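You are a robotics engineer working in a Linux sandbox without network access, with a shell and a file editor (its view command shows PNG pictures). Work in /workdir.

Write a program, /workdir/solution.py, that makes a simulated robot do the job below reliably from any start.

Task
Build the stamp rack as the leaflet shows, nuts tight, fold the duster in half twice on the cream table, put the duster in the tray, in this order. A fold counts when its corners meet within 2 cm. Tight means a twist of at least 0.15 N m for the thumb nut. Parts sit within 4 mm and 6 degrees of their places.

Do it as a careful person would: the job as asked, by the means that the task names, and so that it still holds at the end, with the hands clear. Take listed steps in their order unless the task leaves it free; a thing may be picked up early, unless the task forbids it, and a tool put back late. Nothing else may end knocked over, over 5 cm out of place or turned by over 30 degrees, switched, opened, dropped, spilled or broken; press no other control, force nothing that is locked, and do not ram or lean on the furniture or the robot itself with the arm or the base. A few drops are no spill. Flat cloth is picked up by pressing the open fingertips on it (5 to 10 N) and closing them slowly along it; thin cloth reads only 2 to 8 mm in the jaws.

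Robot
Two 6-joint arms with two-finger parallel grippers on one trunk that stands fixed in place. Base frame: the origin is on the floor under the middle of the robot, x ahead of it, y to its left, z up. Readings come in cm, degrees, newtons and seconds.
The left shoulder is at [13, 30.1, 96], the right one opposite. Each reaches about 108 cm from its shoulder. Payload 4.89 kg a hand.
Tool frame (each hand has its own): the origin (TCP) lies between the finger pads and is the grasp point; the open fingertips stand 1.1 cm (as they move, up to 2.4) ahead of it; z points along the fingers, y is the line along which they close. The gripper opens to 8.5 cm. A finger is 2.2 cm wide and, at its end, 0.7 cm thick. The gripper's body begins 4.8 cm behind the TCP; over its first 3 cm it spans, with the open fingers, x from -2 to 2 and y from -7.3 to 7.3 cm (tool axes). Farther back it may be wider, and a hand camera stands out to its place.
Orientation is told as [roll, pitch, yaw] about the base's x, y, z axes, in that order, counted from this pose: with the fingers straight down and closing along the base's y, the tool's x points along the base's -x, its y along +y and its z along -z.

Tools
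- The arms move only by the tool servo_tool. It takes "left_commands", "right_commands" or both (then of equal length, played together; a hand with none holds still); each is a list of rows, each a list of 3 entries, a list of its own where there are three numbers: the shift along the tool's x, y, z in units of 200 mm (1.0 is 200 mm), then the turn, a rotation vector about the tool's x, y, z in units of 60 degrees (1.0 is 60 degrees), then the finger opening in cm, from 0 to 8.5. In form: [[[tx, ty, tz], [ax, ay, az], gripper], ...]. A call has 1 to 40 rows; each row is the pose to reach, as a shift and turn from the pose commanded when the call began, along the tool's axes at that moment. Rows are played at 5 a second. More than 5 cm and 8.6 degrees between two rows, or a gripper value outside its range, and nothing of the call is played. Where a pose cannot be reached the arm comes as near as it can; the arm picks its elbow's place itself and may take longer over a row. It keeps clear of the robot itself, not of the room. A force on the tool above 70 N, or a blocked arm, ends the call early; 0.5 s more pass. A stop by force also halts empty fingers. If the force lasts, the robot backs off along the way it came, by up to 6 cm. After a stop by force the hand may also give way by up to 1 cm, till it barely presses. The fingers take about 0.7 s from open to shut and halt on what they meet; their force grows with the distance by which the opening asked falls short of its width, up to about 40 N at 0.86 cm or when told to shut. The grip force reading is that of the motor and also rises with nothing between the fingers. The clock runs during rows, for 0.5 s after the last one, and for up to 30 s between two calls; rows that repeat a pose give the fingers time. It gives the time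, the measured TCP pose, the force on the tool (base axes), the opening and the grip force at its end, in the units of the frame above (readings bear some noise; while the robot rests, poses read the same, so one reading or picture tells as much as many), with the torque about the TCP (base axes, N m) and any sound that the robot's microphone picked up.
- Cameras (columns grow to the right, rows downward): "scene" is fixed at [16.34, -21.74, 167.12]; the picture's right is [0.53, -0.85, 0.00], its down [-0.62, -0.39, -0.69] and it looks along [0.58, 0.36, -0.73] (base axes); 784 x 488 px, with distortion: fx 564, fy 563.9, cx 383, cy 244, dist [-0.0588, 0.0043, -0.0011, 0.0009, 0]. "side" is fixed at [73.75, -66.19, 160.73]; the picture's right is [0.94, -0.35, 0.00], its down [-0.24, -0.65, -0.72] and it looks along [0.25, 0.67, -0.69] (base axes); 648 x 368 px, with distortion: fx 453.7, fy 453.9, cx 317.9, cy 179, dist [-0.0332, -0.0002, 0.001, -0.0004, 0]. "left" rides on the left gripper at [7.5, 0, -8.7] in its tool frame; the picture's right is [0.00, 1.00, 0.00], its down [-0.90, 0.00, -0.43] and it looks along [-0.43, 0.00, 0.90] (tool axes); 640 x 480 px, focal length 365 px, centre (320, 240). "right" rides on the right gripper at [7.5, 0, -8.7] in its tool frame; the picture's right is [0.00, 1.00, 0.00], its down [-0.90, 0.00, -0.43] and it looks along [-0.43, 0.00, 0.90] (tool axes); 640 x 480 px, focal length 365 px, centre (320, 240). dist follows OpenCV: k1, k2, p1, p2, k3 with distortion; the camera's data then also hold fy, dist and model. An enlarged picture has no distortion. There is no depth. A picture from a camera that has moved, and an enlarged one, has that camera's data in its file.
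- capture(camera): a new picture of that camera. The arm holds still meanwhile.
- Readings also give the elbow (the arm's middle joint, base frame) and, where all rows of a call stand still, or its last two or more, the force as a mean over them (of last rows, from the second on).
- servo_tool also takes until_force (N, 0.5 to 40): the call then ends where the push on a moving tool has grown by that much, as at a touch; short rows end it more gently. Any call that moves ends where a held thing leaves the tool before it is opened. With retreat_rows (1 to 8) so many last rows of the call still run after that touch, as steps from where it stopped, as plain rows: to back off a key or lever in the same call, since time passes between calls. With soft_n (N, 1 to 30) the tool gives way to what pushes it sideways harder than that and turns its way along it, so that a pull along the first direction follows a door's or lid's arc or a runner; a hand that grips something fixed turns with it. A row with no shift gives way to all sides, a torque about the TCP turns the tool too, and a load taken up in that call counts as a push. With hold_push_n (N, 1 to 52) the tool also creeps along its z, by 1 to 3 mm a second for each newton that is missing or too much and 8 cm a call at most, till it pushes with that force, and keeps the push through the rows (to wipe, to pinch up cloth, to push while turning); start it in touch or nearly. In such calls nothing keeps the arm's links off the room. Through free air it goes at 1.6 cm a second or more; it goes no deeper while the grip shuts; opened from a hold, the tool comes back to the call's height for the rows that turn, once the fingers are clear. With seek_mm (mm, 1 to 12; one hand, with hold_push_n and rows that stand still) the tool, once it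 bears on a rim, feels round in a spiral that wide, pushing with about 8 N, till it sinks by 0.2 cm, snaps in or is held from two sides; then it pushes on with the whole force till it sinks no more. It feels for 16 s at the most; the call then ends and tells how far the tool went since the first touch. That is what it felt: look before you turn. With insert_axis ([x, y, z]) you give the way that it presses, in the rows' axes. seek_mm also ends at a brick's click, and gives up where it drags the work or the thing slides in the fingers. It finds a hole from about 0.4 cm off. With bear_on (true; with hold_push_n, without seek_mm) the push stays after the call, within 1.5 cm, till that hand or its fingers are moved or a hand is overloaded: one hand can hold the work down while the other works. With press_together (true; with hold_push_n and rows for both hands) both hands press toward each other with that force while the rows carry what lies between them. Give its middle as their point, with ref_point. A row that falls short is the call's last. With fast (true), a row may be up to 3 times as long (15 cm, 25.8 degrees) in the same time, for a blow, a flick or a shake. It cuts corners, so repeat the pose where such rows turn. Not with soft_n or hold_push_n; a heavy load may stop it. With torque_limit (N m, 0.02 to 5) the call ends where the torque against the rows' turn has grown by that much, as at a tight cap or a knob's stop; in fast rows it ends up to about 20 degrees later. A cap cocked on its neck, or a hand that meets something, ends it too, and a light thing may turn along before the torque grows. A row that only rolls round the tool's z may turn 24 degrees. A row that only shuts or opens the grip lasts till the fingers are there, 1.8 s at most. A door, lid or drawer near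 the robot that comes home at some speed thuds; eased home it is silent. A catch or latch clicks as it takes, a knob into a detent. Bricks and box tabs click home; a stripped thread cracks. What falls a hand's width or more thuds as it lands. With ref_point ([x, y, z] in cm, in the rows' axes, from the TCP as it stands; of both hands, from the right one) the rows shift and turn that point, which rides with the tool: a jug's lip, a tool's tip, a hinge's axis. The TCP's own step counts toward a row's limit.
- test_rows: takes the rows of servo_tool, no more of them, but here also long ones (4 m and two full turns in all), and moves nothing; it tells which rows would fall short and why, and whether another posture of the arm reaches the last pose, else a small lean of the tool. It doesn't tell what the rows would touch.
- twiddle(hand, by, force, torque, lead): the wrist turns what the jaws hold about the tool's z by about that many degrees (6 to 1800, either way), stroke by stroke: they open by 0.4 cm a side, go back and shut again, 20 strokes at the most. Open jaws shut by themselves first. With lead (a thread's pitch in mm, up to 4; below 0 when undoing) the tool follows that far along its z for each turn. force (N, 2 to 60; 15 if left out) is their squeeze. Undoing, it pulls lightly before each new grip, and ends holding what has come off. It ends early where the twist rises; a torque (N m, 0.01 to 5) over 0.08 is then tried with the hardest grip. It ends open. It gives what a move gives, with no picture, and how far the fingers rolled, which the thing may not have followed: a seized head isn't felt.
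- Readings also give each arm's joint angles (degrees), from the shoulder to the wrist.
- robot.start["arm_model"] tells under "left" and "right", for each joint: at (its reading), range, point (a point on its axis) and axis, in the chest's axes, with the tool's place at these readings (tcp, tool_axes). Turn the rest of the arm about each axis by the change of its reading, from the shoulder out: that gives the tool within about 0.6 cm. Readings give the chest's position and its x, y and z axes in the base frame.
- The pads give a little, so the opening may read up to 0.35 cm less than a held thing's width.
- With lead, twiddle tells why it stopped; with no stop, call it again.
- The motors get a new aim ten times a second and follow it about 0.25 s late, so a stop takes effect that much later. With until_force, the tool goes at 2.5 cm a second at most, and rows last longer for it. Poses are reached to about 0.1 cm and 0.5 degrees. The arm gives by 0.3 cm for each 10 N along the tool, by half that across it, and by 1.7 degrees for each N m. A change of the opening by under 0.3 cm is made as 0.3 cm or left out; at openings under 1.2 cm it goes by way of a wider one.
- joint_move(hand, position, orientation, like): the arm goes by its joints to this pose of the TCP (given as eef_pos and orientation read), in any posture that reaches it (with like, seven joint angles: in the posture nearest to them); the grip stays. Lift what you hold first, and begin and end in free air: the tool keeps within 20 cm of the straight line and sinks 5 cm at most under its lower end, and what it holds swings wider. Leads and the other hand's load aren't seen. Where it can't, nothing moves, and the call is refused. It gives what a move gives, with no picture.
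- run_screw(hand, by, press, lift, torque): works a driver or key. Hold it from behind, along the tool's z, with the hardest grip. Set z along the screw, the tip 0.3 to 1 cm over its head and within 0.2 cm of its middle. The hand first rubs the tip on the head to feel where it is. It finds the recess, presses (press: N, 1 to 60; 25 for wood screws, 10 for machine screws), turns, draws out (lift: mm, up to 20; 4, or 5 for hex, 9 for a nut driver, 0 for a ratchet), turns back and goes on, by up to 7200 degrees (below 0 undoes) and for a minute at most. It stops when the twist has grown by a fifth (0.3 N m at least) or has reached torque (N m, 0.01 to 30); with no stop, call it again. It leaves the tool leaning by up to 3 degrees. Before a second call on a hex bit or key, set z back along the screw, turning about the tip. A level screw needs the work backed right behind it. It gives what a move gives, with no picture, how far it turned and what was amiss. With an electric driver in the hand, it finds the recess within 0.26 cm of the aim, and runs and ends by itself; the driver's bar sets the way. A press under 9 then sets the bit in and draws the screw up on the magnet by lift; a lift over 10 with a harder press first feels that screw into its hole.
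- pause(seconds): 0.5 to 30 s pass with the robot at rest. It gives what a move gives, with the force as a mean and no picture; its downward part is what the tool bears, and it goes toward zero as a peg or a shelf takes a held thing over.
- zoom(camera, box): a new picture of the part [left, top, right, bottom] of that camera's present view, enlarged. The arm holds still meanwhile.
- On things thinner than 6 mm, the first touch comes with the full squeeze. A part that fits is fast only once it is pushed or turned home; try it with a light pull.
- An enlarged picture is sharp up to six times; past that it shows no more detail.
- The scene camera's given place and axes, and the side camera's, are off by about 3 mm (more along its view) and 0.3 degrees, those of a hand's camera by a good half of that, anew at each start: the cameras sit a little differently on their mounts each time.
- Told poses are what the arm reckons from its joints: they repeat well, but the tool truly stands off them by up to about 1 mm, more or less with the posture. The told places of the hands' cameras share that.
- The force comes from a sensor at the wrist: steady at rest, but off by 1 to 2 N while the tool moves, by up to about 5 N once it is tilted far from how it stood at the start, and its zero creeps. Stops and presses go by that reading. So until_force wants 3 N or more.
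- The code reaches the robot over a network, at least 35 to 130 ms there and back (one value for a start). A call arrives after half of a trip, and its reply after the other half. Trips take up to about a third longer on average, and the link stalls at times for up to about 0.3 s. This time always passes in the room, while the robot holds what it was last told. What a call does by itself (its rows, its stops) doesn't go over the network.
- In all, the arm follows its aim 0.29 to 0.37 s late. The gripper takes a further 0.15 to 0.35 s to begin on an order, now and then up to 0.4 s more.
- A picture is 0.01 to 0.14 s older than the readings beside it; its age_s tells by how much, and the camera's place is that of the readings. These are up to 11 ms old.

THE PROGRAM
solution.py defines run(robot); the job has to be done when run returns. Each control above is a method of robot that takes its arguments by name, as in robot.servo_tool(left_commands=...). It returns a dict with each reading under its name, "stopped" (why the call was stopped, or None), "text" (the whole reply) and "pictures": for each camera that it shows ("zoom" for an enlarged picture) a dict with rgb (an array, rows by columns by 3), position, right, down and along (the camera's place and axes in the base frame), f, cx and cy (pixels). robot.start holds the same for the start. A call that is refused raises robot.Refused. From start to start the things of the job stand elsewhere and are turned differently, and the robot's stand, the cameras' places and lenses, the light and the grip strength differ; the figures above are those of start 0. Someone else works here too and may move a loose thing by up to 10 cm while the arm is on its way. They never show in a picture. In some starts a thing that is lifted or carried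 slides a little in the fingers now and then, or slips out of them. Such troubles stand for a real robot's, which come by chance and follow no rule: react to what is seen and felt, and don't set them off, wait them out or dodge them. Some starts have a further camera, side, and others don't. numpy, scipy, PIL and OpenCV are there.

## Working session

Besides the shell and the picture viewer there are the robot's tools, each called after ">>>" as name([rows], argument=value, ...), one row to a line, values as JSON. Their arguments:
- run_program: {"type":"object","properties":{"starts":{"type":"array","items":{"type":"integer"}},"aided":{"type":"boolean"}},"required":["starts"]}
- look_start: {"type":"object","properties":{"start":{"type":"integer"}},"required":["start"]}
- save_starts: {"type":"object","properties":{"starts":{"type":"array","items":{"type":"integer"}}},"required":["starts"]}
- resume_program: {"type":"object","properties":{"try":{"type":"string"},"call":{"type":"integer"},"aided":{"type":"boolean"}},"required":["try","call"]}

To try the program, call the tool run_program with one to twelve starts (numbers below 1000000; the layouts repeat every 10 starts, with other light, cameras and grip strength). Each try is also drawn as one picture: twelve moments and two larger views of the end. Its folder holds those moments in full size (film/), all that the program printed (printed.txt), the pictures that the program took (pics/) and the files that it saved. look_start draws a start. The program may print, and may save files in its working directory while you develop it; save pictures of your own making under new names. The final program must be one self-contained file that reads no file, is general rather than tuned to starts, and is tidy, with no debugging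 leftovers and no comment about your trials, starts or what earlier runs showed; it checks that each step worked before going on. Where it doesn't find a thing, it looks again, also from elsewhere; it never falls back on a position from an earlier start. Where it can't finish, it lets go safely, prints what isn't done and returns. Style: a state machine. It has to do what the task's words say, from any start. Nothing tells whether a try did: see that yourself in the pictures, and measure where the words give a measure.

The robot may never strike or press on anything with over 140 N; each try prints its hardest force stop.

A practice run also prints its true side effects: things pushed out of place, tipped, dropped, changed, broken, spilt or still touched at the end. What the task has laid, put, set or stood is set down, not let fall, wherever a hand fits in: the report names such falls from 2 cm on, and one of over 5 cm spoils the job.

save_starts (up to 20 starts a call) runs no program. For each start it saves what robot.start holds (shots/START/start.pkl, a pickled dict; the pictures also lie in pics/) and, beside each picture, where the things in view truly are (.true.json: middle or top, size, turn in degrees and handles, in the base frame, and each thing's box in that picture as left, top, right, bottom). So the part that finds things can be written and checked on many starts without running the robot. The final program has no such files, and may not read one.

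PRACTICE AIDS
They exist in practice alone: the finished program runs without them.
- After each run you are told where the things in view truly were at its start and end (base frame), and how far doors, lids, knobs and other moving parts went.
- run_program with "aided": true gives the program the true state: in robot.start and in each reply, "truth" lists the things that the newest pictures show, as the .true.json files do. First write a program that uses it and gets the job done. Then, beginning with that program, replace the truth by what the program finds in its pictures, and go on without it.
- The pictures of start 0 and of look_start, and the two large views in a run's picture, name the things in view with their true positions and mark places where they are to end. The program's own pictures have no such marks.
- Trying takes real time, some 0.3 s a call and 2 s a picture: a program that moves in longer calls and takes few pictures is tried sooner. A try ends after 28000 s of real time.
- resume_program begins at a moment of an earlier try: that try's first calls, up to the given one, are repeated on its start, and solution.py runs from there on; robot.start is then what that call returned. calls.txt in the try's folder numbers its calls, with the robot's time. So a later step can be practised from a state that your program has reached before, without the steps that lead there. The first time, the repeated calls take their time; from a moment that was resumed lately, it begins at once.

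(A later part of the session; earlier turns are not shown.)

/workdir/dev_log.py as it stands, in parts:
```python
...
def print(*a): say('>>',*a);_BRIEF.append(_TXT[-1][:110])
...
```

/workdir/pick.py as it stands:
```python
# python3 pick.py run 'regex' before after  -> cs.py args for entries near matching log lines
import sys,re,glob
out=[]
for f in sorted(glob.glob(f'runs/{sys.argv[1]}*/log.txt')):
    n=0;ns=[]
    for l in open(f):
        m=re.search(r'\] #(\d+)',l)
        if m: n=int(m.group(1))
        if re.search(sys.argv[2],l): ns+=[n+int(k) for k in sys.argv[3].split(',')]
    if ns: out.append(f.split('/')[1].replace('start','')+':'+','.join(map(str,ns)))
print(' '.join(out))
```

>>> run_program(starts=[120,121,122,123,124,125,126,127,128,129], aided=true)

```text
start 120: the program ran to its end; ended at 1539 s after 848 calls; force stops 0; side effects: none; picture: runs/040_start120/film.png
truly, at the start (base frame, cm): stamp rack base middle [90.7, 48.0, 75.1], turned -90.0 degrees; small ink pad middle [90.5, 68.0, 74.8], turned -90.0 degrees; rack post middle [81.5, 69.0, 80.0], turned -90.0 degrees; rack post middle [81.5, 51.0, 80.0], turned -90.0 degrees; slotted bar middle [67.5, 60.0, 76.9], turned -90.0 degrees; round stamp middle [80.5, 60.0, 78.5], turned -90.0 degrees; round stamp middle [73.7, 43.9, 76.9], turned -76.0 degrees; round stamp middle [80.5, 64.6, 78.5], turned -90.0 degrees; thumb nut middle [83.6, 73.4, 74.7], turned -115.0 degrees; thumb nut middle [62.2, 51.2, 74.7], turned -169.0 degrees; stamp knob middle [87.6, 62.7, 75.1], turned -34.0 degrees; stamp knob middle [74.0, 60.0, 76.7], turned 90.0 degrees; stamp knob middle [76.1, 52.8, 76.7], turned -120.0 degrees; duster middle [82.4, 24.0, 75.9], its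 own corners [[76.5, 17.2, 74.1], [73.1, 26.1, 75.0], [86.7, 27.1, 74.1], [90.4, 15.4, 74.1]], 32% lying open; cream table top [98.5, 29.0, 74.0], turned -90.0 degrees; duster tray top [82.2, -10.0, 74.4], turned -65.0 degrees
truly, at the end (base frame, cm): stamp rack base middle [90.4, 48.1, 75.1], turned -90.0 degrees; small ink pad middle [90.4, 48.1, 76.4], turned -90.0 degrees; rack post middle [90.4, 56.9, 80.2], turned -92.0 degrees; rack post middle [90.4, 39.3, 80.2], turned -92.0 degrees; slotted bar middle [90.2, 48.2, 84.7], turned -90.0 degrees; round stamp middle [90.5, 53.1, 83.2], turned -87.0 degrees; round stamp middle [90.5, 48.1, 83.2], turned -89.0 degrees; round stamp middle [90.6, 43.1, 83.2], turned -87.0 degrees; thumb nut middle [90.4, 56.9, 85.7], turned 158.0 degrees; thumb nut middle [90.5, 39.3, 85.7], turned 171.0 degrees; stamp knob middle [90.6, 43.1, 86.4], turned 85.0 degrees; stamp knob middle [90.5, 53.1, 86.4], turned 149.0 degrees; stamp knob middle [90.5, 48.1, 86.4], turned -45.0 degrees; duster middle [84.2, -7.5, 74.8], its own corners [[82.6, -17.3, 75.4], [83.8, -17.9, 74.5], [84.0, -17.8, 74.6], [82.6, -17.1, 75.2]], 28% lying open; cream table top [98.5, 29.0, 74.0], turned -90.0 degrees; duster tray top [82.2, -10.0, 74.4], turned -65.0 degrees
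[750 1337s] >> view 24 831 35.3x24.9 [22.6 24.3 33.6 35.3 39.9 43.3]
[768 1376s] >> view 22 837 35.7x24.4 [22.6 22.7 32.  34.6 38.9 41.6]
[786 1414s] >> view 24 847 35.8x24.5 [22.7 24.5 33.3 34.8 39.6 43.1]
[796 1433s] >> smoothed 24 854 35.8x24.6 [23.9 24.5 34.7 35.  41.5 43.3]
[813 1472s] >> strip 421 36.0x12.5 [ 0.3  1.  34.2 34.4 35.2 35.4]
[830 1504s] >> packet 219 17.9x12.9 [0.2 0.7 1.3 1.6 1.7 2. ]
[847 1537s] >> tray 220 17.9x12.9 [0.2 0.3 1.6 1.6 1.7 1.7]
[848 1540s] >> The job is done.
[848 1540s] >> END real 2810 pics 215

start 121: the program ran to its end; ended at 1584 s after 853 calls; force stops 0; side effects: duster is still touched; picture: runs/040_start121/film.png
truly, at the start (base frame, cm): stamp rack base middle [95.4, 47.2, 75.1], turned -90.0 degrees; small ink pad middle [97.6, 65.9, 74.8], turned -70.0 degrees; rack post middle [86.5, 64.0, 80.0], turned -90.0 degrees; rack post middle [86.5, 46.0, 80.0], turned -90.0 degrees; slotted bar middle [72.5, 55.0, 76.9], turned -90.0 degrees; round stamp middle [85.5, 55.0, 78.5], turned -90.0 degrees; round stamp middle [78.8, 63.8, 78.5], turned 44.0 degrees; round stamp middle [85.5, 59.6, 78.5], turned -90.0 degrees; thumb nut middle [74.1, 39.8, 74.7], turned 69.0 degrees; thumb nut middle [85.4, 39.1, 74.7], turned -44.0 degrees; stamp knob middle [97.0, 71.2, 75.1], turned 21.0 degrees; stamp knob middle [79.0, 55.0, 76.7], turned 90.0 degrees; stamp knob middle [65.2, 52.0, 75.1], turned -142.0 degrees; duster middle [83.2, 11.2, 75.8], its own corners [[77.2, 2.0, 74.1], [75.5, 13.2, 75.9], [88.6, 15.6, 74.1], [93.4, 7.1, 74.4]], 29% lying open; cream table top [103.5, 24.0, 74.0], turned -90.0 degrees; duster tray top [81.7, -15.4, 74.4], turned -84.0 degrees
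truly, at the end (base frame, cm): stamp rack base middle [93.7, 44.6, 75.1], turned -90.0 degrees; small ink pad middle [93.7, 44.7, 76.4], turned 90.0 degrees; rack post middle [93.7, 53.4, 80.2], turned -91.0 degrees; rack post middle [93.7, 35.9, 80.2], turned -92.0 degrees; slotted bar middle [93.5, 44.6, 84.7], turned -90.0 degrees; round stamp middle [93.6, 49.6, 83.2], turned -91.0 degrees; round stamp middle [93.7, 44.5, 83.2], turned -92.0 degrees; round stamp middle [93.6, 39.5, 83.2], turned -85.0 degrees; thumb nut middle [93.7, 35.9, 85.7], turned -24.0 degrees; thumb nut middle [93.7, 53.4, 85.7], turned -48.0 degrees; stamp knob middle [93.6, 39.5, 86.4], turned 96.0 degrees; stamp knob middle [93.6, 49.6, 86.4], turned 167.0 degrees; stamp knob middle [93.7, 44.5, 86.4], turned -67.0 degrees; duster middle [76.9, 10.7, 115.4], its own corners [[78.5, 7.5, 97.6], [83.0, 12.2, 123.2], [75.7, 17.0, 123.2], [78.4, 11.0, 97.7]], 10% lying open; cream table top [103.5, 24.0, 74.0], turned -90.0 degrees; duster tray top [81.7, -15.4, 74.4], turned -84.0 degrees
[745 1374s] >> view 0 239 19.8x15.0 [0.7 4.8 5.  5.  5.4 9.9]
[751 1387s] >> lift_duster: the duster is not in the fingers
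[760 1401s] >> view 0 237 19.6x14.8 [ 0.8  4.8  4.8  5.2  5.5 10. ]
[762 1404s] >> lift_duster: the hand cannot get at the duster there
[769 1416s] >> view 0 237 19.6x14.9 [ 0.8  4.8  4.8  5.2  5.5 10. ]
[776 1431s] >> lift_duster: the duster is not in the fingers
[785 1444s] >> view 0 155 20.4x9.6 [ 0.9  4.9  5.   6.3  6.7 11.2]
[853 1583s] >> LIMIT
[853 1583s] >> END real 2901 pics 242

start 122: the program ran to its end; ended at 984 s after 546 calls; force stops 0; side effects: none; picture: runs/040_start122/film.png
truly, at the start (base frame, cm): stamp rack base middle [94.9, 41.6, 75.1], turned -91.0 degrees; small ink pad middle [89.6, 62.4, 74.8], turned -101.0 degrees; rack post middle [81.5, 64.0, 80.0], turned -90.0 degrees; rack post middle [81.5, 46.0, 80.0], turned -90.0 degrees; slotted bar middle [67.5, 55.0, 76.9], turned -90.0 degrees; round stamp middle [80.5, 55.0, 78.5], turned -90.0 degrees; round stamp middle [86.8, 53.0, 75.4], turned -180.0 degrees; round stamp middle [80.5, 59.6, 78.5], turned -90.0 degrees; thumb nut middle [71.3, 68.7, 75.2], turned 179.0 degrees; thumb nut middle [88.4, 72.0, 74.7], turned -73.0 degrees; stamp knob middle [76.8, 43.4, 76.7], turned 3.0 degrees; stamp knob middle [74.0, 55.0, 76.7], turned 90.0 degrees; stamp knob middle [60.2, 53.9, 75.1], turned 81.0 degrees; duster middle [86.0, 9.7, 76.0], its own corners [[78.9, 2.6, 74.1], [79.4, 14.1, 76.5], [92.1, 12.5, 74.1], [92.6, 1.4, 74.2]], 29% lying open; cream table top [98.5, 24.0, 74.0], turned -90.0 degrees; duster tray top [77.7, -13.9, 74.4], turned -51.0 degrees
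truly, at the end (base frame, cm): stamp rack base middle [94.6, 41.8, 75.1], turned -90.0 degrees; small ink pad middle [94.6, 41.9, 76.4], turned -90.0 degrees; rack post middle [94.6, 50.6, 80.2], turned -91.0 degrees; rack post middle [94.6, 33.1, 80.2], turned -92.0 degrees; slotted bar middle [94.3, 41.8, 84.7], turned -90.0 degrees; round stamp middle [94.6, 46.8, 83.2], turned -88.0 degrees; round stamp middle [94.6, 41.8, 83.2], turned -89.0 degrees; round stamp middle [94.4, 36.7, 83.2], turned -87.0 degrees; thumb nut middle [94.6, 50.6, 85.7], turned 158.0 degrees; thumb nut middle [94.6, 33.1, 85.7], turned -125.0 degrees; stamp knob middle [94.6, 46.8, 86.4], turned 78.0 degrees; stamp knob middle [94.4, 36.7, 86.4], turned 165.0 degrees; stamp knob middle [94.6, 41.8, 86.4], turned 141.0 degrees; duster middle [79.6, -10.8, 74.8], its own corners [[81.5, -20.5, 75.3], [81.6, -21.0, 74.5], [81.5, -21.1, 74.9], [80.9, -20.6, 75.2]], 27% lying open; cream table top [98.5, 24.0, 74.0], turned -90.0 degrees; duster tray top [77.8, -13.8, 74.4], turned -52.0 degrees
[409 694s] >> view 0 202 20.3x14.0 [ 3.6  4.   6.2  9.  11.3 11.8]
[466 816s] >> view 0 736 35.4x21.5 [19.6 19.9 33.6 35.4 39.4 40.1]
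[484 857s] >> view 24 840 35.4x24.4 [23.4 24.5 34.4 35.1 41.4 43.1]
[494 876s] >> smoothed 24 839 35.4x24.4 [24.1 24.5 34.8 35.2 42.2 43. ]
[511 917s] >> strip 422 36.0x12.4 [ 0.8  0.9 34.8 34.9 35.2 35.3]
[528 949s] >> packet 213 17.6x12.8 [0.5 0.7 0.7 0.9 1.1 1.1]
[545 981s] >> tray 214 17.7x12.8 [0.4 0.6 0.7 0.8 0.9 1.1]
[546 984s] >> The job is done.
[546 984s] >> END real 1533 pics 152

start 123: the program ran to its end; ended at 411 s after 281 calls; force stops 0; side effects: none; picture: runs/040_start123/film.png
truly, at the start (base frame, cm): stamp rack base middle [98.6, 39.3, 75.1], turned -97.0 degrees; small ink pad middle [95.9, 57.0, 74.8], turned -95.0 degrees; rack post middle [86.5, 59.0, 80.0], turned -90.0 degrees; rack post middle [86.5, 41.0, 80.0], turned -90.0 degrees; slotted bar middle [72.5, 50.0, 76.9], turned -90.0 degrees; round stamp middle [85.5, 50.0, 78.5], turned -90.0 degrees; round stamp middle [75.9, 35.8, 76.9], turned -66.0 degrees; round stamp middle [85.5, 54.6, 78.5], turned -90.0 degrees; thumb nut middle [88.6, 34.5, 74.7], turned 10.0 degrees; thumb nut middle [79.2, 63.9, 75.2], turned -6.0 degrees; stamp knob middle [82.5, 31.0, 75.1], turned 129.0 degrees; stamp knob middle [79.0, 50.0, 76.7], turned 90.0 degrees; stamp knob middle [94.5, 63.5, 75.1], turned 15.0 degrees; duster middle [92.5, 12.8, 75.7], its own corners [[87.4, 2.7, 74.1], [84.5, 14.2, 76.2], [95.0, 18.3, 74.1], [104.7, 8.1, 74.5]], 36% lying open; cream table top [103.5, 19.0, 74.0], turned -90.0 degrees; duster tray top [85.1, -16.9, 74.4], turned -79.0 degrees
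truly, at the end (base frame, cm): stamp rack base middle [93.4, 39.7, 75.1], turned -92.0 degrees; small ink pad middle [93.4, 39.7, 76.4], turned -93.0 degrees; rack post middle [93.7, 48.5, 80.2], turned -93.0 degrees; rack post middle [93.0, 30.9, 80.2], turned -92.0 degrees; slotted bar middle [84.5, 68.9, 74.3], turned 179.0 degrees; round stamp middle [85.5, 49.9, 78.5], turned -90.0 degrees; round stamp middle [75.9, 35.8, 76.9], turned -66.0 degrees; round stamp middle [85.5, 54.5, 78.5], turned -90.0 degrees; thumb nut middle [76.8, 21.9, 74.7], turned -48.0 degrees; thumb nut middle [79.2, 63.9, 75.2], turned -6.0 degrees; stamp knob middle [82.5, 31.0, 75.1], turned 129.0 degrees; stamp knob middle [79.0, 49.9, 76.7], turned 90.0 degrees; stamp knob middle [94.5, 63.5, 75.1], turned 15.0 degrees; duster middle [92.5, 12.8, 75.7], its own corners [[87.4, 2.7, 74.1], [84.5, 14.2, 76.2], [95.0, 18.3, 74.1], [104.7, 8.1, 74.5]], 36% lying open; cream table top [103.5, 19.0, 74.0], turned -90.0 degrees; duster tray top [85.1, -16.9, 74.4], turned -79.0 degrees
[154 232s] >> assemble: the bar is no longer where it was
[171 254s] >> assemble: the hand cannot get at the bar
[186 275s] >> assemble: the bar is no longer where it was
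[201 297s] >> assemble: the bar is no longer where it was
[227 328s] >> assemble: the post is not where it should be
[257 372s] >> assemble: the post is not where it should be
[280 409s] >> assemble: the fingers did not get the bar squarely
[281 411s] >> Not done: build the stamp rack, fold the duster twice, put the duster in the tray.
[281 411s] >> END real 366 pics 103

start 124: the program ran to its end; ended at 1594 s after 841 calls; force stops 0; side effects: duster is still touched; picture: runs/040_start124/film.png
truly, at the start (base frame, cm): stamp rack base middle [95.8, 41.4, 75.1], turned -93.0 degrees; small ink pad middle [98.2, 61.9, 74.8], turned -83.0 degrees; rack post middle [86.5, 59.0, 80.0], turned -90.0 degrees; rack post middle [86.5, 41.0, 80.0], turned -90.0 degrees; slotted bar middle [72.5, 50.0, 76.9], turned -90.0 degrees; round stamp middle [85.5, 50.0, 78.5], turned -90.0 degrees; round stamp middle [99.4, 65.4, 76.4], turned 156.0 degrees; round stamp middle [85.5, 54.6, 78.5], turned -90.0 degrees; thumb nut middle [82.4, 41.0, 76.3], turned 107.0 degrees; thumb nut middle [64.9, 44.5, 74.7], turned -92.0 degrees; stamp knob middle [87.4, 36.5, 75.1], turned -120.0 degrees; stamp knob middle [79.0, 50.0, 76.7], turned 90.0 degrees; stamp knob middle [72.8, 29.5, 75.2], turned -137.0 degrees; duster middle [86.4, 9.7, 75.6], its own corners [[81.6, 0.6, 74.1], [77.9, 10.7, 74.1], [91.4, 14.9, 74.1], [97.9, 7.7, 74.4]], 33% lying open; cream table top [103.5, 19.0, 74.0], turned -90.0 degrees; duster tray top [86.6, -19.5, 74.4], turned -107.0 degrees
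truly, at the end (base frame, cm): stamp rack base middle [93.9, 42.2, 75.1], turned -90.0 degrees; small ink pad middle [94.0, 42.2, 76.4], turned 90.0 degrees; rack post middle [93.9, 51.0, 80.2], turned -92.0 degrees; rack post middle [94.0, 33.4, 80.2], turned -92.0 degrees; slotted bar middle [93.7, 42.2, 84.7], turned -90.0 degrees; round stamp middle [94.0, 47.2, 83.2], turned -101.0 degrees; round stamp middle [93.9, 42.1, 83.2], turned -88.0 degrees; round stamp middle [93.9, 37.1, 83.2], turned -88.0 degrees; thumb nut middle [93.9, 51.0, 85.7], turned 73.0 degrees; thumb nut middle [94.0, 33.4, 85.7], turned -125.0 degrees; stamp knob middle [94.0, 47.2, 86.4], turned -122.0 degrees; stamp knob middle [93.9, 42.1, 86.4], turned 164.0 degrees; stamp knob middle [93.9, 37.1, 86.4], turned 93.0 degrees; duster middle [80.3, 14.9, 74.6], its own corners [[83.6, 35.5, 79.5], [72.1, 7.7, 74.2], [86.3, -5.8, 76.1], [66.8, 22.1, 74.1]], 57% lying open; cream table top [103.5, 19.0, 74.0], turned -90.0 degrees; duster tray top [87.3, -18.6, 74.4], turned -111.0 degrees
[726 1358s] >> smoothed 24 818 35.1x24.6 [20.6 24.3 34.3 35.1 40.8 41.7]
[743 1398s] >> strip 418 36.1x12.6 [ 1.   2.6 34.8 35.  35.4 35.7]
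[760 1430s] >> packet 238 18.2x14.4 [1.  1.8 2.5 8.8 9.3 9.5]
[760 1430s] >> fold_twice: the folded duster is out of shape (18.2 by 14.4 cm)
[769 1443s] >> view 0 230 18.0x13.9 [1.  1.8 2.5 8.8 9.3 9.5]
[775 1456s] >> lift_duster: the duster is not in the fingers
[782 1468s] >> view 0 227 18.0x13.8 [0.9 1.6 2.2 8.6 9.  9.2]
[841 1594s] >> LIMIT
[841 1594s] >> END real 2913 pics 237

start 125: the program ran to its end; ended at 1543 s after 805 calls; force stops 0; side effects: duster is still touched; picture: runs/040_start125/film.png
truly, at the start (base frame, cm): stamp rack base middle [91.3, 39.4, 75.1], turned -89.0 degrees; small ink pad middle [92.0, 58.9, 74.8], turned -76.0 degrees; rack post middle [81.5, 59.0, 80.0], turned -90.0 degrees; rack post middle [81.5, 41.0, 80.0], turned -90.0 degrees; slotted bar middle [67.5, 50.0, 76.9], turned -90.0 degrees; round stamp middle [80.5, 50.0, 78.5], turned -90.0 degrees; round stamp middle [85.2, 36.6, 75.6], turned -54.0 degrees; round stamp middle [80.5, 54.6, 78.5], turned -90.0 degrees; thumb nut middle [73.3, 64.3, 74.7], turned 36.0 degrees; thumb nut middle [95.7, 61.8, 74.7], turned -127.0 degrees; stamp knob middle [74.6, 31.4, 75.1], turned 179.0 degrees; stamp knob middle [74.0, 50.0, 76.7], turned 90.0 degrees; stamp knob middle [90.6, 52.9, 75.1], turned 164.0 degrees; duster middle [81.3, 7.0, 75.7], its own corners [[70.6, 1.3, 74.1], [73.6, 13.3, 75.0], [87.1, 8.0, 74.1], [81.7, -0.1, 76.6]], 34% lying open; cream table top [98.5, 19.0, 74.0], turned -90.0 degrees; duster tray top [78.1, -20.2, 74.4], turned -84.0 degrees
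truly, at the end (base frame, cm): stamp rack base middle [91.0, 39.5, 75.1], turned -89.0 degrees; small ink pad middle [91.0, 39.6, 76.4], turned -89.0 degrees; rack post middle [90.8, 48.3, 80.2], turned -91.0 degrees; rack post middle [91.2, 30.7, 80.2], turned -91.0 degrees; slotted bar middle [90.8, 39.5, 84.7], turned -88.0 degrees; round stamp middle [90.9, 44.4, 83.2], turned -87.0 degrees; round stamp middle [91.0, 39.4, 83.2], turned -85.0 degrees; round stamp middle [91.2, 34.4, 83.2], turned -86.0 degrees; thumb nut middle [91.2, 30.7, 85.7], turned -69.0 degrees; thumb nut middle [90.8, 48.3, 85.7], turned -156.0 degrees; stamp knob middle [90.9, 44.4, 86.4], turned -90.0 degrees; stamp knob middle [91.0, 39.4, 86.4], turned 166.0 degrees; stamp knob middle [91.2, 34.4, 86.4], turned -177.0 degrees; duster middle [77.7, 15.5, 74.6], its own corners [[80.1, 37.5, 74.1], [70.4, 8.2, 74.4], [77.9, -5.3, 74.6], [66.8, 21.0, 74.5]], 44% lying open; cream table top [98.5, 19.0, 74.0], turned -90.0 degrees; duster tray top [78.1, -20.2, 74.4], turned -84.0 degrees
[604 1105s] >> view 0 184 18.8x13.5 [1.7 3.5 5.8 6.6 7.  8.3]
[615 1128s] >> catch_corner: nothing large and red is in sight
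[623 1150s] >> view 0 141 14.6x13.5 [ 3.   3.3  4.   8.1  9.6 10.1]
[634 1173s] >> catch_corner: nothing large and red is in sight
[642 1194s] >> view 0 132 13.7x12.4 [3.  5.3 6.5 8.  8.5 9.6]
[740 1397s] >> view 0 688 35.9x20.2 [14.8 16.4 33.8 35.  36.5 39. ]
[758 1436s] >> view 0 736 35.7x21.6 [19.2 19.9 31.9 33.7 36.9 39.5]
[805 1543s] >> LIMIT
[805 1543s] >> END real 2930 pics 227

start 126: the program ran to its end; ended at 1518 s after 795 calls; force stops 0; side effects: duster is still touched; picture: runs/040_start126/film.png
truly, at the start (base frame, cm): stamp rack base middle [92.4, 40.3, 75.1], turned -77.0 degrees; small ink pad middle [91.9, 64.5, 74.8], turned -65.0 degrees; rack post middle [81.5, 64.0, 80.0], turned -90.0 degrees; rack post middle [81.5, 46.0, 80.0], turned -90.0 degrees; slotted bar middle [67.5, 55.0, 76.9], turned -90.0 degrees; round stamp middle [80.5, 55.0, 78.5], turned -90.0 degrees; round stamp middle [69.5, 72.3, 76.9], turned 36.0 degrees; round stamp middle [80.5, 59.6, 78.5], turned -90.0 degrees; thumb nut middle [75.0, 64.5, 76.3], turned 90.0 degrees; thumb nut middle [77.7, 35.4, 74.7], turned -25.0 degrees; stamp knob middle [76.5, 72.7, 75.1], turned 9.0 degrees; stamp knob middle [74.0, 55.0, 76.7], turned 90.0 degrees; stamp knob middle [90.6, 69.9, 75.2], turned -154.0 degrees; duster middle [83.9, 16.7, 75.8], its own corners [[79.1, 6.0, 74.1], [74.8, 15.0, 74.7], [89.9, 22.7, 74.1], [93.0, 15.7, 74.1]], 31% lying open; cream table top [98.5, 24.0, 74.0], turned -90.0 degrees; duster tray top [78.1, -15.1, 74.4], turned -103.0 degrees
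truly, at the end (base frame, cm): stamp rack base middle [92.0, 40.4, 75.1], turned -77.0 degrees; small ink pad middle [92.0, 40.4, 76.4], turned -77.0 degrees; rack post middle [90.1, 48.9, 80.2], turned -79.0 degrees; rack post middle [94.0, 31.8, 80.2], turned -79.0 degrees; slotted bar middle [91.9, 40.4, 84.7], turned -77.0 degrees; round stamp middle [90.9, 45.2, 83.2], turned -75.0 degrees; round stamp middle [92.0, 40.5, 83.2], turned -77.0 degrees; round stamp middle [93.3, 35.5, 83.2], turned -75.0 degrees; thumb nut middle [90.1, 48.9, 85.7], turned 73.0 degrees; thumb nut middle [94.0, 31.8, 85.7], turned -25.0 degrees; stamp knob middle [90.9, 45.2, 86.4], turned -84.0 degrees; stamp knob middle [92.0, 40.5, 86.4], turned 0.0 degrees; stamp knob middle [93.3, 35.5, 86.4], turned -173.0 degrees; duster middle [76.1, 13.8, 106.8], its own corners [[76.7, 15.9, 86.5], [79.7, 14.9, 109.8], [75.8, 13.3, 120.4], [79.8, 15.7, 94.5]], 13% lying open; cream table top [98.5, 24.0, 74.0], turned -90.0 degrees; duster tray top [78.1, -15.1, 74.4], turned -103.0 degrees
[497 888s] >> view 0 746 35.8x21.5 [19.3 19.4 33.3 35.6 38.9 40.1]
[515 930s] >> view 24 847 35.5x24.4 [23.6 23.8 33.2 35.1 41.3 41.8]
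[525 950s] >> smoothed 24 851 35.5x24.5 [24.2 24.2 34.5 35.2 42.5 42.5]
[534 972s] >> fold_once: the hand stopped on its way (stopped in row 4 (right hand): the held thing left the t
[544 1000s] >> view 0 179 24.8x12.1 [ 4.3  6.2  7.9 10.5 13.6 17.9]
[743 1412s] >> view 23 828 36.1x24.3 [23.5 24.  33.4 35.4 40.4 43.1]
[763 1455s] >> view 0 840 35.8x24.3 [23.5 24.  34.2 34.3 39.7 43.5]
[795 1518s] >> LIMIT
[795 1518s] >> END real 2901 pics 224

start 127: the program ran to its end; ended at 1491 s after 797 calls; force stops 0; side effects: duster is still touched; picture: runs/040_start127/film.png
truly, at the start (base frame, cm): stamp rack base middle [91.1, 51.8, 75.1], turned -93.0 degrees; small ink pad middle [90.8, 69.1, 74.8], turned -94.0 degrees; rack post middle [81.5, 69.0, 80.0], turned -90.0 degrees; rack post middle [81.5, 51.0, 80.0], turned -90.0 degrees; slotted bar middle [67.5, 60.0, 76.9], turned -90.0 degrees; round stamp middle [80.5, 60.0, 78.5], turned -90.0 degrees; round stamp middle [61.3, 59.9, 76.9], turned 66.0 degrees; round stamp middle [80.5, 64.6, 78.5], turned -90.0 degrees; thumb nut middle [93.1, 76.1, 74.7], turned 141.0 degrees; thumb nut middle [82.5, 54.9, 76.3], turned 74.0 degrees; stamp knob middle [78.8, 43.3, 75.1], turned 36.0 degrees; stamp knob middle [74.0, 60.0, 76.7], turned 90.0 degrees; stamp knob middle [77.8, 77.2, 75.1], turned -104.0 degrees; duster middle [85.2, 24.9, 75.8], its own corners [[79.4, 17.8, 74.1], [76.5, 26.5, 74.6], [91.5, 30.0, 74.1], [90.5, 14.0, 74.1]], 33% lying open; cream table top [98.5, 29.0, 74.0], turned -90.0 degrees; duster tray top [80.0, -9.5, 74.4], turned -87.0 degrees
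truly, at the end (base frame, cm): stamp rack base middle [90.7, 52.2, 75.1], turned -93.0 degrees; small ink pad middle [90.6, 52.2, 76.4], turned -93.0 degrees; rack post middle [91.2, 61.0, 80.2], turned -95.0 degrees; rack post middle [90.2, 43.4, 80.2], turned -95.0 degrees; slotted bar middle [90.4, 52.1, 84.7], turned -93.0 degrees; round stamp middle [90.9, 57.0, 83.2], turned -90.0 degrees; round stamp middle [90.6, 52.0, 83.2], turned -87.0 degrees; round stamp middle [90.4, 47.1, 83.2], turned -90.0 degrees; thumb nut middle [91.2, 61.0, 85.7], turned 48.0 degrees; thumb nut middle [90.2, 43.4, 85.7], turned 85.0 degrees; stamp knob middle [90.9, 57.0, 86.4], turned 108.0 degrees; stamp knob middle [90.6, 52.0, 86.4], turned 147.0 degrees; stamp knob middle [90.4, 47.1, 86.4], turned -48.0 degrees; duster middle [53.4, 27.5, 70.2], its own corners [[53.1, 8.0, 81.0], [53.0, 42.2, 82.7], [52.2, 45.3, 60.3], [52.6, 12.8, 58.3]], 11% lying open; cream table top [98.5, 29.0, 74.0], turned -90.0 degrees; duster tray top [80.0, -9.5, 74.4], turned -87.0 degrees
[487 843s] >> strip 402 36.2x12.7 [ 4.5  5.6 34.5 35.3 35.6 37. ]
[487 843s] >> fold_once: the folded duster is out of shape (36.2 by 12.7 cm)
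[497 868s] >> view 0 184 17.0x14.6 [ 4.2  6.8  8.   8.5 14.4 16.5]
[593 1061s] >> view 0 657 34.0x24.4 [10.7 23.5 32.6 35.3 35.7 39.2]
[611 1101s] >> view 23 836 35.6x24.3 [22.9 23.7 32.5 34.9 40.3 41.5]
[629 1140s] >> view 0 736 35.5x21.5 [18.5 19.  32.9 33.5 36.7 39.6]
[786 1466s] >> view 22 811 35.4x24.2 [21.7 22.7 32.8 35.1 39.2 41.9]
[797 1491s] >> LIMIT
[797 1491s] >> END real 2905 pics 222

start 128: the program ran to its end; ended at 972 s after 527 calls; force stops 0; side effects: none; picture: runs/040_start128/film.png
truly, at the start (base frame, cm): stamp rack base middle [94.6, 53.1, 75.1], turned -90.0 degrees; small ink pad middle [90.1, 70.1, 74.8], turned -88.0 degrees; rack post middle [81.5, 74.0, 80.0], turned -90.0 degrees; rack post middle [81.5, 56.0, 80.0], turned -90.0 degrees; slotted bar middle [67.5, 65.0, 76.9], turned -90.0 degrees; round stamp middle [80.5, 65.0, 78.5], turned -90.0 degrees; round stamp middle [76.0, 50.6, 76.9], turned -86.0 degrees; round stamp middle [80.5, 69.6, 78.5], turned -90.0 degrees; thumb nut middle [91.9, 79.8, 74.7], turned -64.0 degrees; thumb nut middle [60.9, 66.4, 74.7], turned 48.0 degrees; stamp knob middle [68.1, 79.3, 75.1], turned 76.0 degrees; stamp knob middle [74.0, 65.0, 76.7], turned 90.0 degrees; stamp knob middle [84.4, 82.6, 75.1], turned -4.0 degrees; duster middle [78.7, 22.1, 76.0], its own corners [[72.4, 17.9, 74.1], [71.4, 27.4, 75.8], [83.4, 24.0, 74.1], [86.2, 13.7, 74.1]], 31% lying open; cream table top [98.5, 34.0, 74.0], turned -90.0 degrees; duster tray top [76.2, -5.1, 74.4], turned -70.0 degrees
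truly, at the end (base frame, cm): stamp rack base middle [91.3, 53.8, 75.1], turned -90.0 degrees; small ink pad middle [91.3, 53.9, 76.4], turned -90.0 degrees; rack post middle [91.3, 62.6, 80.2], turned -92.0 degrees; rack post middle [91.4, 45.1, 80.2], turned -92.0 degrees; slotted bar middle [91.1, 53.8, 84.7], turned -89.0 degrees; round stamp middle [91.3, 58.7, 83.2], turned -87.0 degrees; round stamp middle [91.3, 53.8, 83.2], turned -87.0 degrees; round stamp middle [91.4, 48.8, 83.2], turned -87.0 degrees; thumb nut middle [91.3, 62.6, 85.7], turned -126.0 degrees; thumb nut middle [91.4, 45.1, 85.7], turned -1.0 degrees; stamp knob middle [91.3, 53.8, 86.4], turned 77.0 degrees; stamp knob middle [91.3, 58.7, 86.4], turned 149.0 degrees; stamp knob middle [91.4, 48.8, 86.4], turned -72.0 degrees; duster middle [78.4, -3.0, 75.1], its own corners [[78.3, -13.4, 74.5], [77.4, -12.8, 75.1], [77.8, -12.9, 74.8], [78.2, -13.6, 74.7]], 26% lying open; cream table top [98.5, 34.0, 74.0], turned -90.0 degrees; duster tray top [76.2, -5.1, 74.4], turned -70.0 degrees
[406 699s] >> view 0 260 18.6x18.3 [ 9.7 10.7 12.6 12.6 14.4 20.2]
[465 834s] >> view 24 846 35.7x24.7 [24.3 24.7 35.2 35.8 43.  43.2]
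[475 854s] >> smoothed 24 845 35.8x24.7 [24.3 24.8 35.3 35.8 43.  43.3]
[492 901s] >> strip 423 36.1x12.5 [ 0.3  0.3 35.6 35.6 35.7 35.7]
[509 935s] >> packet 214 17.7x12.7 [0.2 0.3 0.9 0.9 1.  1. ]
[526 969s] >> tray 209 17.6x12.8 [0.3 0.5 0.8 0.8 1.2 1.2]
[527 972s] >> The job is done.
[527 972s] >> END real 1427 pics 149

start 129: the program ran to its end; ended at 1507 s after 798 calls; force stops 0; side effects: none; picture: runs/040_start129/film.png
truly, at the start (base frame, cm): stamp rack base middle [93.0, 42.6, 75.1], turned -104.0 degrees; small ink pad middle [90.2, 64.2, 74.8], turned -74.0 degrees; rack post middle [81.5, 64.0, 80.0], turned -90.0 degrees; rack post middle [81.5, 46.0, 80.0], turned -90.0 degrees; slotted bar middle [67.5, 55.0, 76.9], turned -90.0 degrees; round stamp middle [80.5, 55.0, 78.5], turned -90.0 degrees; round stamp middle [74.0, 39.4, 76.9], turned 53.0 degrees; round stamp middle [80.5, 59.6, 78.5], turned -90.0 degrees; thumb nut middle [77.6, 65.6, 76.3], turned 49.0 degrees; thumb nut middle [88.7, 73.3, 74.7], turned 46.0 degrees; stamp knob middle [81.2, 37.2, 75.1], turned 55.0 degrees; stamp knob middle [74.0, 55.0, 76.7], turned 90.0 degrees; stamp knob middle [99.5, 67.4, 75.1], turned -52.0 degrees; duster middle [86.3, 14.2, 75.4], its own corners [[81.3, 7.6, 74.1], [78.2, 16.0, 76.4], [91.8, 19.6, 74.1], [96.5, 11.1, 74.1]], 32% lying open; cream table top [98.5, 24.0, 74.0], turned -90.0 degrees; duster tray top [81.6, -14.4, 74.4], turned -73.0 degrees
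truly, at the end (base frame, cm): stamp rack base middle [90.5, 43.5, 75.1], turned -99.0 degrees; small ink pad middle [90.5, 43.5, 76.4], turned -99.0 degrees; rack post middle [91.9, 52.2, 80.2], turned -101.0 degrees; rack post middle [89.1, 34.9, 80.2], turned -101.0 degrees; slotted bar middle [90.3, 43.6, 84.7], turned -99.0 degrees; round stamp middle [91.3, 48.5, 83.2], turned -95.0 degrees; round stamp middle [90.6, 43.4, 83.2], turned -95.0 degrees; round stamp middle [89.8, 38.5, 83.2], turned -95.0 degrees; thumb nut middle [91.9, 52.2, 85.7], turned 44.0 degrees; thumb nut middle [89.1, 34.9, 85.7], turned -58.0 degrees; stamp knob middle [90.6, 43.4, 86.4], turned 137.0 degrees; stamp knob middle [91.3, 48.5, 86.4], turned 157.0 degrees; stamp knob middle [89.8, 38.5, 86.4], turned -1.0 degrees; duster middle [71.0, 17.4, 74.1], its own corners [[59.7, -0.4, 74.1], [58.2, 34.2, 74.1], [82.5, 35.6, 74.1], [84.3, 0.7, 74.1]], 99% lying open; cream table top [98.5, 24.0, 74.0], turned -90.0 degrees; duster tray top [81.6, -14.4, 74.4], turned -73.0 degrees
[479 821s] >> view 0 168 18.9x12.9 [ 2.6  4.2  6.   9.2 13.1 14.1]
[620 1136s] >> view 17 816 35.6x24.8 [20.4 23.8 25.6 32.1 35.3 41.5]
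[749 1415s] >> view 20 839 35.8x25.0 [23.2 23.9 32.5 35.6 41.  41.7]
[769 1458s] >> view 24 842 35.5x24.5 [24.1 24.2 34.6 34.6 42.  42.4]
[779 1477s] >> smoothed 0 843 35.5x24.5 [24.1 24.2 34.6 34.9 42.3 42.4]
[785 1483s] >> view 24 843 35.5x24.5 [24.1 24.2 34.6 34.9 42.3 42.4]
[795 1502s] >> smoothed 24 853 35.3x24.9 [24.3 24.6 34.6 34.9 42.5 42.6]
[798 1506s] >> LIMIT
[798 1506s] >> END real 2900 pics 220
```

```bash
cd /workdir; cat > seq.py <<'EOF'
import sys,re,glob
for f in sorted(glob.glob(f'runs/{sys.argv[1]}*/log.txt')):
    out=[];on=False
    for l in open(f):
        l=l.rstrip();t=l.split('] ',1)[-1]
        if 'measure_table' in l: on=True
        if not on: continue
        if t.startswith('hang'): m=re.findall(r'\d+',t);out.append(t.split()[1][0].upper()+'('+','.join(m)+')')
        elif t.startswith('caught'): a=t.split();out.append(f'{float(a[2]):.0f}' if float(a[1])>.048 else 'miss')
        elif t.startswith('taut'): out.append('T'+t.split()[1][:4])
        elif t.startswith('hems'): a=t.split();out.append('J' if float(a[2])>float(a[1]) else 'notJ')
        elif t.startswith('>> view'): out.append('\n  '+l.split(']')[0]+'] '+' '.join(t.split()[1:4]))
        elif t.startswith('>>'): out.append('|'+t[3:].split('[')[0][:60]+'|')
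    print(f.split('/')[1],' '.join(out))
EOF
python3 seq.py 040
```

```text
040_start120 
  [415 648s] view 0 268 L(3,20,30,36) 33 R(3,9,30,34) 32 L(2,16,29,35) miss L(2,16,28,35) 34 R(1,18,33,40) 39 T41.9 notJ L(3,18,30,38) 36 R(2,17,31,37) 36 T42.0 J T31.9 
  [554 933s] view 0 675 T32.6 
  [572 973s] view 22 834 T32.2 
  [590 1011s] view 0 738 T32.3 
  [608 1049s] view 23 842 |smoothed 24 850 35.7x24.7 | T31.9 |strip 418 37.1x12.5 | |packet 219 18.0x13.0 | |tray 233 17.8x14.4 | |stow: the folded duster is out of shape (17.8 by 14.4 cm)| 
  [674 1184s] view 0 231 |inspect_duster: the hand cannot get at any tip of the duster| 
  [679 1193s] view 0 231 L(10,15,16,20) 19 R(8,8,30,31) 30 L(1,23,30,40) 38 T41.9 J T33.0 
  [750 1337s] view 24 831 T32.2 
  [768 1376s] view 22 837 T32.6 
  [786 1414s] view 24 847 |smoothed 24 854 35.8x24.6 | T32.7 |strip 421 36.0x12.5 | |packet 219 17.9x12.9 | |tray 220 17.9x12.9 | |The job is done.| |END real 2810 pics 215|
040_start121 
  [421 691s] view 0 234 |lift_duster: the duster is not in the fingers| 
  [432 721s] view 0 231 L(4,13,22,27) 25 R(1,14,30,36) 35 L(2,12,30,35) 32 R(3,20,27,36) 34 L(1,15,31,37) 36 T42.0 notJ L(3,18,30,37) 36 R(2,22,29,39) 38 T41.9 J T33.5 
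  [575 1023s] view 0 831 L(2,19,30,37) 36 R(2,16,29,36) 35 L(2,13,30,36) miss L(2,13,30,36) 32 R(4,8,28,33) 33 T41.8 J T33.7 
  [674 1226s] view 0 653 T32.6 
  [694 1268s] view 23 845 |smoothed 24 847 35.7x24.6 | T32.7 |strip 422 38.1x13.4 | |packet 241 20.0x13.9 | |fold_twice: the folded duster is out of shape (20.0 by 13.9 | 
  [745 1374s] view 0 239 |lift_duster: the duster is not in the fingers| 
  [760 1401s] view 0 237 |lift_duster: the hand cannot get at the duster there| 
  [769 1416s] view 0 237 |lift_duster: the duster is not in the fingers| 
  [785 1444s] view 0 155 L(9,11,32,34) 33 R(2,6,29,31) 30 L(7,11,33,34) 33 R(2,4,26,27) 30 L(8,10,33,34) |LIMIT| |END real 2901 pics 242|
040_start122 
  [395 658s] view 0 240 |catch_corner: the duster is not in the fingers| 
  [409 694s] view 0 202 L(10,16,22,25) 23 R(2,14,31,37) 36 T41.9 J T32.8 
  [466 816s] view 0 736 T34.7 
  [484 857s] view 24 840 |smoothed 24 839 35.4x24.4 | T32.6 |strip 422 36.0x12.4 | |packet 213 17.6x12.8 | |tray 214 17.7x12.8 | |The job is done.| |END real 1533 pics 152|
040_start123 
040_start124 
  [437 738s] view 0 267 L(2,20,21,28) 25 R(2,12,32,37) 35 T41.8 J T33.9 
  [496 869s] view 24 807 |smoothed 24 807 35.3x24.5 | T33.1 |strip 419 37.7x12.3 | |packet 234 19.3x14.8 | |fold_twice: the folded duster is out of shape (19.3 by 14.8 | 
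  [547 974s] view 0 229 L(0,22,34,40) 39 R(3,16,33,37) 36 T41.9 J T33.4 
  [604 1100s] view 18 782 |spread: the hand cannot get at the duster there| 
  [616 1116s] view 19 783 |spread: the duster is not in the fingers| 
  [631 1153s] view 0 173 L(3,4,8,22) 21 R(3,17,27,34) 33 L(2,18,27,36) 34 R(1,18,30,37) 36 T41.9 J T32.7 
  [716 1339s] view 24 818 |smoothed 24 818 35.1x24.6 | T32.3 |strip 418 36.1x12.6 | |packet 238 18.2x14.4 | |fold_twice: the folded duster is out of shape (18.2 by 14.4 | 
  [769 1443s] view 0 230 |lift_duster: the duster is not in the fingers| 
  [782 1468s] view 0 227 L(14,17,17,18) 21 R(5,5,31,33) 31 L(3,20,29,39) 37 T42.0 J |LIMIT| |END real 2913 pics 237|
040_start125 
  [410 701s] view 0 272 L(3,17,23,32) 29 R(2,15,28,36) 34 L(2,21,28,37) 36 T41.9 J T33.8 
  [483 854s] view 0 749 T32.4 
  [503 896s] view 0 747 T32.8 
  [523 938s] view 24 848 |smoothed 24 852 35.7x24.7 | T33.1 |strip 423 36.3x13.2 | |packet 222 18.2x13.5 | |fold_twice: the folded duster is out of shape (18.2 by 13.5 | 
  [574 1043s] view 0 216 |lift_duster: the hand cannot get at the duster there| 
  [585 1061s] view 0 216 L(16,18,18,18) |catch_corner: nothing large and red is in sight| 
  [604 1105s] view 0 184 L(4,7,7,10) |catch_corner: nothing large and red is in sight| 
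  [623 1150s] view 0 141 L(4,5,6,7) |catch_corner: nothing large and red is in sight| 
  [642 1194s] view 0 132 L(9,12,24,25) 24 R(4,17,26,35) 33 L(3,18,27,36) 33 R(4,10,25,34) 32 L(2,16,32,39) 37 T41.9 T34.0 
  [740 1397s] view 0 688 T31.5 
  [758 1436s] view 0 736 L(1,20,33,39) 38 R(2,21,29,38) 37 T41.9 notJ |LIMIT| |END real 2930 pics 227|
040_start126 
  [398 666s] view 0 265 L(4,15,28,34) 33 R(1,20,30,39) 38 T41.9 notJ L(3,19,30,37) 35 R(3,15,31,37) 36 T41.9 J T33.2 
  [497 888s] view 0 746 T32.8 
  [515 930s] view 24 847 |smoothed 24 851 35.5x24.5 | |fold_once: the hand stopped on its way (stopped in row 4 (ri| 
  [544 1000s] view 0 179 L(2,6,25,28) 27 R(3,17,28,36) 34 L(2,12,30,36) 34 R(1,21,30,38) 37 T42.0 notJ L(3,19,29,36) 35 R(2,20,27,36) 35 T41.9 notJ L(4,18,30,37) 35 R(3,15,31,36) 34 L(2,15,28,35) 34 R(1,16,29,37) 35 T41.8 J T33.4 
  [743 1412s] view 23 828 T34.3 
  [763 1455s] view 0 840 L(3,19,30,38) 37 R(3,16,24,35) 33 |LIMIT| |END real 2901 pics 224|
040_start127 
  [400 660s] view 0 262 L(3,12,25,31) 29 R(2,15,30,38) 36 T42.0 J T35.1 
  [460 788s] view 24 800 |smoothed 24 801 35.4x24.2 | T32.4 |strip 402 36.2x12.7 | |fold_once: the folded duster is out of shape (36.2 by 12.7 c| 
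  [497 868s] view 0 184 L(14,17,26,27) 26 R(4,6,17,25) miss R(4,6,17,25) 34 L(2,12,29,35) 34 R(2,14,32,37) 35 T41.9 T33.1 
  [593 1061s] view 0 657 T32.4 
  [611 1101s] view 23 836 T31.0 
  [629 1140s] view 0 736 L(1,16,30,35) 33 R(2,18,28,36) 35 L(3,13,32,34) 34 R(1,17,27,36) 33 L(2,12,31,35) 34 T41.8 notJ L(2,18,27,35) 34 R(2,15,30,35) 34 L(1,19,27,38) 37 T41.9 J T33.1 
  [786 1466s] view 22 811 T34.8 |LIMIT| |END real 2905 pics 222|
040_start128 
  [406 699s] view 0 260 L(4,14,21,29) 27 R(2,16,31,38) 37 T42.0 J T34.9 
  [465 834s] view 24 846 |smoothed 24 845 35.8x24.7 | T32.6 |strip 423 36.1x12.5 | |packet 214 17.7x12.7 | |tray 209 17.6x12.8 | |The job is done.| |END real 1427 pics 149|
040_start129 
  [440 723s] view 0 266 L(2,14,17,19) |catch_corner: nothing large and red is in sight| 
  [459 768s] view 0 207 L(16,19,19,19) |catch_corner: nothing large and red is in sight| 
  [479 821s] view 0 168 L(4,13,19,20) 18 R(1,2,28,28) 29 L(5,10,31,33) 31 R(2,4,27,31) 30 L(1,8,31,34) 33 T40.7 notJ L(3,17,30,37) 35 R(3,17,27,37) 35 T41.9 J T32.6 
  [620 1136s] view 17 816 L(2,18,29,35) 33 R(2,12,28,33) 32 L(1,8,28,32) 34 R(4,19,27,37) 35 T41.9 notJ L(3,16,31,37) 35 R(2,19,28,37) 36 T41.9 J T33.4 
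  [749 1415s] view 20 839 T33.0 
  [769 1458s] view 24 842 |smoothed 0 843 35.5x24.5 | 
  [785 1483s] view 24 843 |smoothed 24 853 35.3x24.9 | |LIMIT| |END real 2900 pics 220|
```

```bash
cd /workdir; python3 seq.py 039 | cut -c1-200; echo; grep -h -E "pinched|taut" runs/039_start11[25]/log.txt | cut -c1-150; echo; grep -h -E "pinched|taut" runs/040_start12[4]/log.txt | cut -c1-150
```

```text
039_start110 
  [22 31s] view 0 269 L(3,20,29,36) 34 R(3,9,29,30) 28 L(1,2,25,26) 31 R(7,9,31,32) 29 L(3,4,23,24) 23 R(5,19,29,37) miss |catch_corner: the duster does not hang by a corner| 
  [115 232s] view 0 183 L(5,14,16,25) 23 R(2,15,29,36) 35 L(2,15,30,37) 35 T42.0 J T32.6 
  [186 387s] view 0 671 T32.7 
  [204 427s] view 24 836 |smoothed 24 839 35.8x24.5 | |LIMIT| |END real 1151 pics 64|
039_start111 
  [27 49s] view 0 236 L(4,15,18,21) 20 R(1,17,31,37) miss R(1,17,31,37) 36 T41.9 |find_long_edge: the doubled duster does not show its two fre| 
  [84 169s] view 0 176 L(9,12,19,21) 17 R(3,5,15,18) 20 L(9,17,21,27) 26 R(2,19,28,36) 32 L(2,9,33,34) miss L(8,10,33,34) 32 T38.0 |find_long_edge: the doubled duster does not show its two fre| 
  [184 393s] view 0 157 L(14,16,21,22) |LIMIT| |END real 1155 pics 57|
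039_start112 
  [17 17s] view 0 237 L(11,20,22,29) 27 R(2,16,31,38) 36 T41.9 J T34.4 
  [76 151s] view 24 837 |smoothed 24 838 35.3x24.5 | T32.3 |strip 420 35.8x12.5 | |packet 217 17.8x12.9 | |tray 211 17.5x12.6 | |The job is done.| |END real 663 pics 43|
039_start113 
  [32 58s] view 0 289 L(3,10,14,20) 19 R(1,18,30,37) 36 T41.8 J T34.9 
  [91 185s] view 24 855 |smoothed 24 854 35.6x24.8 | T32.7 |strip 422 35.9x12.5 | |packet 220 18.0x12.9 | |stow: the duster's corners do not all lie together| 
  [147 303s] view 0 147 L(16,17,17,17) 19 R(9,10,33,33) 31 L(1,2,30,31) 31 R(5,7,29,30) 29 L(3,4,27,31) |LIMIT| |END real 1151 pics 60|
039_start114 
  [27 47s] view 0 269 L(4,14,18,26) 24 R(3,17,28,35) 33 L(2,19,29,37) 36 T41.8 J T33.6 
  [100 198s] view 24 842 |smoothed 24 844 35.7x24.8 | T32.8 |strip 427 36.2x12.5 | |packet 219 18.1x12.8 | |tray 212 17.8x12.7 | |The job is done.| |END real 772 pics 47|
039_start115 
  [27 44s] view 0 269 L(3,18,29,35) 33 R(6,12,33,34) 33 L(1,21,28,38) 37 T41.9 J T33.4 
  [100 198s] view 24 852 |smoothed 24 852 35.5x24.7 | T33.5 |strip 420 36.0x12.4 | |packet 217 17.7x12.7 | |tray 213 17.5x12.7 | |The job is done.| |END real 735 pics 47|
039_start116 
  [22 31s] view 0 264 L(4,14,28,34) 32 R(2,19,27,37) 36 T41.9 notJ L(3,18,30,37) 35 R(3,19,29,38) 37 T42.0 J T34.9 
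  [121 247s] view 24 836 |smoothed 24 836 35.7x24.7 | T32.3 |strip 422 35.8x12.5 | |packet 218 17.8x12.8 | |tray 216 17.6x12.8 | |The job is done.| |END real 868 pics 53|
039_start117 
  [22 30s] view 0 263 L(3,12,26,33) 31 R(2,15,29,36) 35 T42.0 J T34.9 
  [82 167s] view 24 837 |smoothed 24 838 35.9x24.7 | T32.8 |strip 383 35.8x11.7 | |WOULD FAIL  (35.8 by 11.7 cm)| |packet 231 19.0x13.0 | |stow: the duster's corners do not all lie together| 
  [140 288s] view 0 180 L(2,18,32,39) 39 R(3,14,33,38) 37 |find_long_edge: the duster is not in the fingers| 
  [179 368s] view 0 215 L(2,12,22,26) 23 R(1,13,29,34) 33 L(2,13,32,36) 36 T42.0 |find_long_edge: the doubled duster does not show its two fre| 
  [238 496s] view 0 237 |LIMIT| |END real 1157 pics 68|
039_start118 
  [22 32s] view 0 257 L(3,14,21,29) 27 R(2,18,31,38) |catch_corner: the hand cannot get at the duster's lowest tip| 
  [58 99s] view 0 185 L(2,12,28,32) 31 R(2,20,28,37) 35 T41.9 J T34.6 
  [115 223s] view 23 814 |smoothed 23 812 34.9x24.6 | T32.8 |strip 427 37.5x12.6 | |WOULD FAIL  (37.5 by 12.6 cm)| |packet 218 17.8x12.9 | |tray 217 17.8x12.8 | |The job is done.| |END real 855 pics 5
039_start119 
  [27 47s] view 0 262 L(3,15,20,28) 26 R(1,18,32,38) 37 T41.9 J T35.0 
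  [86 170s] view 24 848 |smoothed 24 851 36.2x24.9 | T32.8 |strip 419 35.9x12.4 | |packet 220 18.0x13.0 | |tray 213 17.6x12.8 | |The job is done.| |END real 737 pics 43|

[22 29s] pinched left 0.16 [0.2 1.4 9.6] [91.04  4.07 76.82] 12
[49 89s] taut 41.97 1.55 41.72
[62 120s] pinched right 0.12 [-1.7  0.  10.2] [70.95 13.85 76.52] 2
[65 129s] taut 34.48 3.00 33.98
[92 191s] pinched left 0.24 [ 0.2 -0.3  7.7] [75.3  39.3  76.55] 0 right 0.24 [ 1.  -1.2  9.1] [73.13  8.26 76.53] 0
[95 197s] taut 32.37 2.45 31.96
[32 62s] pinched left 0.88 [ 0.6 -1.1  7.3] [76.69 11.46 76.68] 0
[73 141s] taut 41.94 1.30 41.72
[86 170s] pinched right 0.2 [-1.8 -0.3  8.9] [69.74  7.5  76.57] 2
[89 178s] taut 33.45 2.25 33.07
[116 229s] pinched left 0.28 [ 1.6 -1.5  7.9] [70.34 30.54 76.54] 0 right 0.24 [-0.3 -0.5  7.6] [70.63 -1.31 76.59] 0
[119 236s] taut 33.53 2.70 33.08

[442 754s] pinched left 0.25 [ 0.1 -0.8  8.7] [94.98  8.04 76.77] 12
[469 808s] taut 41.88 1.85 41.57
[482 838s] pinched right 0.2 [-1.2 -0.3  6.6] [75.96  6.71 76.58] 2
[485 847s] taut 33.93 2.65 33.48
[512 907s] pinched left 0.28 [1.7 0.2 7.3] [74.58 31.8  76.55] 1 right 0.25 [-0.2  1.5  8.3] [75.64  0.22 76.61] 0
[515 914s] taut 33.11 2.35 32.72
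[552 985s] pinched left 0.2 [-2.3 -2.4  9. ] [65.57  1.52 76.73] 1
[579 1040s] taut 41.97 2.35 41.57
[592 1070s] pinched right 0.25 [-2.4  0.8  7. ] [74.87  7.95 76.56] 2
[595 1079s] taut 33.41 3.70 32.79
[622 1128s] pinched left 0.2 [-1.2  1.1  9.6] [68.31 32.49 76.53] 2 right 0.0 [-2.2 -1.2  8.5] [64.13  1.93 76.55] 1
[636 1166s] pinched left 0.45 [1.2 0.8 7.5] [76.6  16.24 76.74] 0
[691 1282s] taut 41.91 1.80 41.61
[704 1312s] pinched right 0.2 [-1.2  0.3  7.5] [72.6   7.68 76.53] 1
[707 1320s] taut 32.79 2.65 32.35
[732 1374s] pinched left 0.28 [-2.  -0.5  8.7] [77.51 33.03 76.78] 0 right 0.25 [-0.1  1.8  8. ] [73.94  1.93 76.57] 0
[735 1381s] taut 32.33 3.65 31.72
[774 1455s] pinched left 0.0 [-1.9 -1.1  7.8] [64.02  0.32 76.69] 2
[787 1480s] pinched left 0.2 [-1.4  1.3  9.8] [65.53 13.02 76.73] 2
[828 1564s] taut 42.00 2.10 41.65
[841 1594s] pinched right 0.2 [-3.   1.2  8.5] [72.18  7.64 76.54] 2
```

```bash
cd /workdir; export PYTHONPATH=$PYTHONPATH:/workdir; python3 cs.py -6 $(python3 pick.py 040_start '>> view \d+ [678]\d\d' 0)
```

```text
(no output)
```

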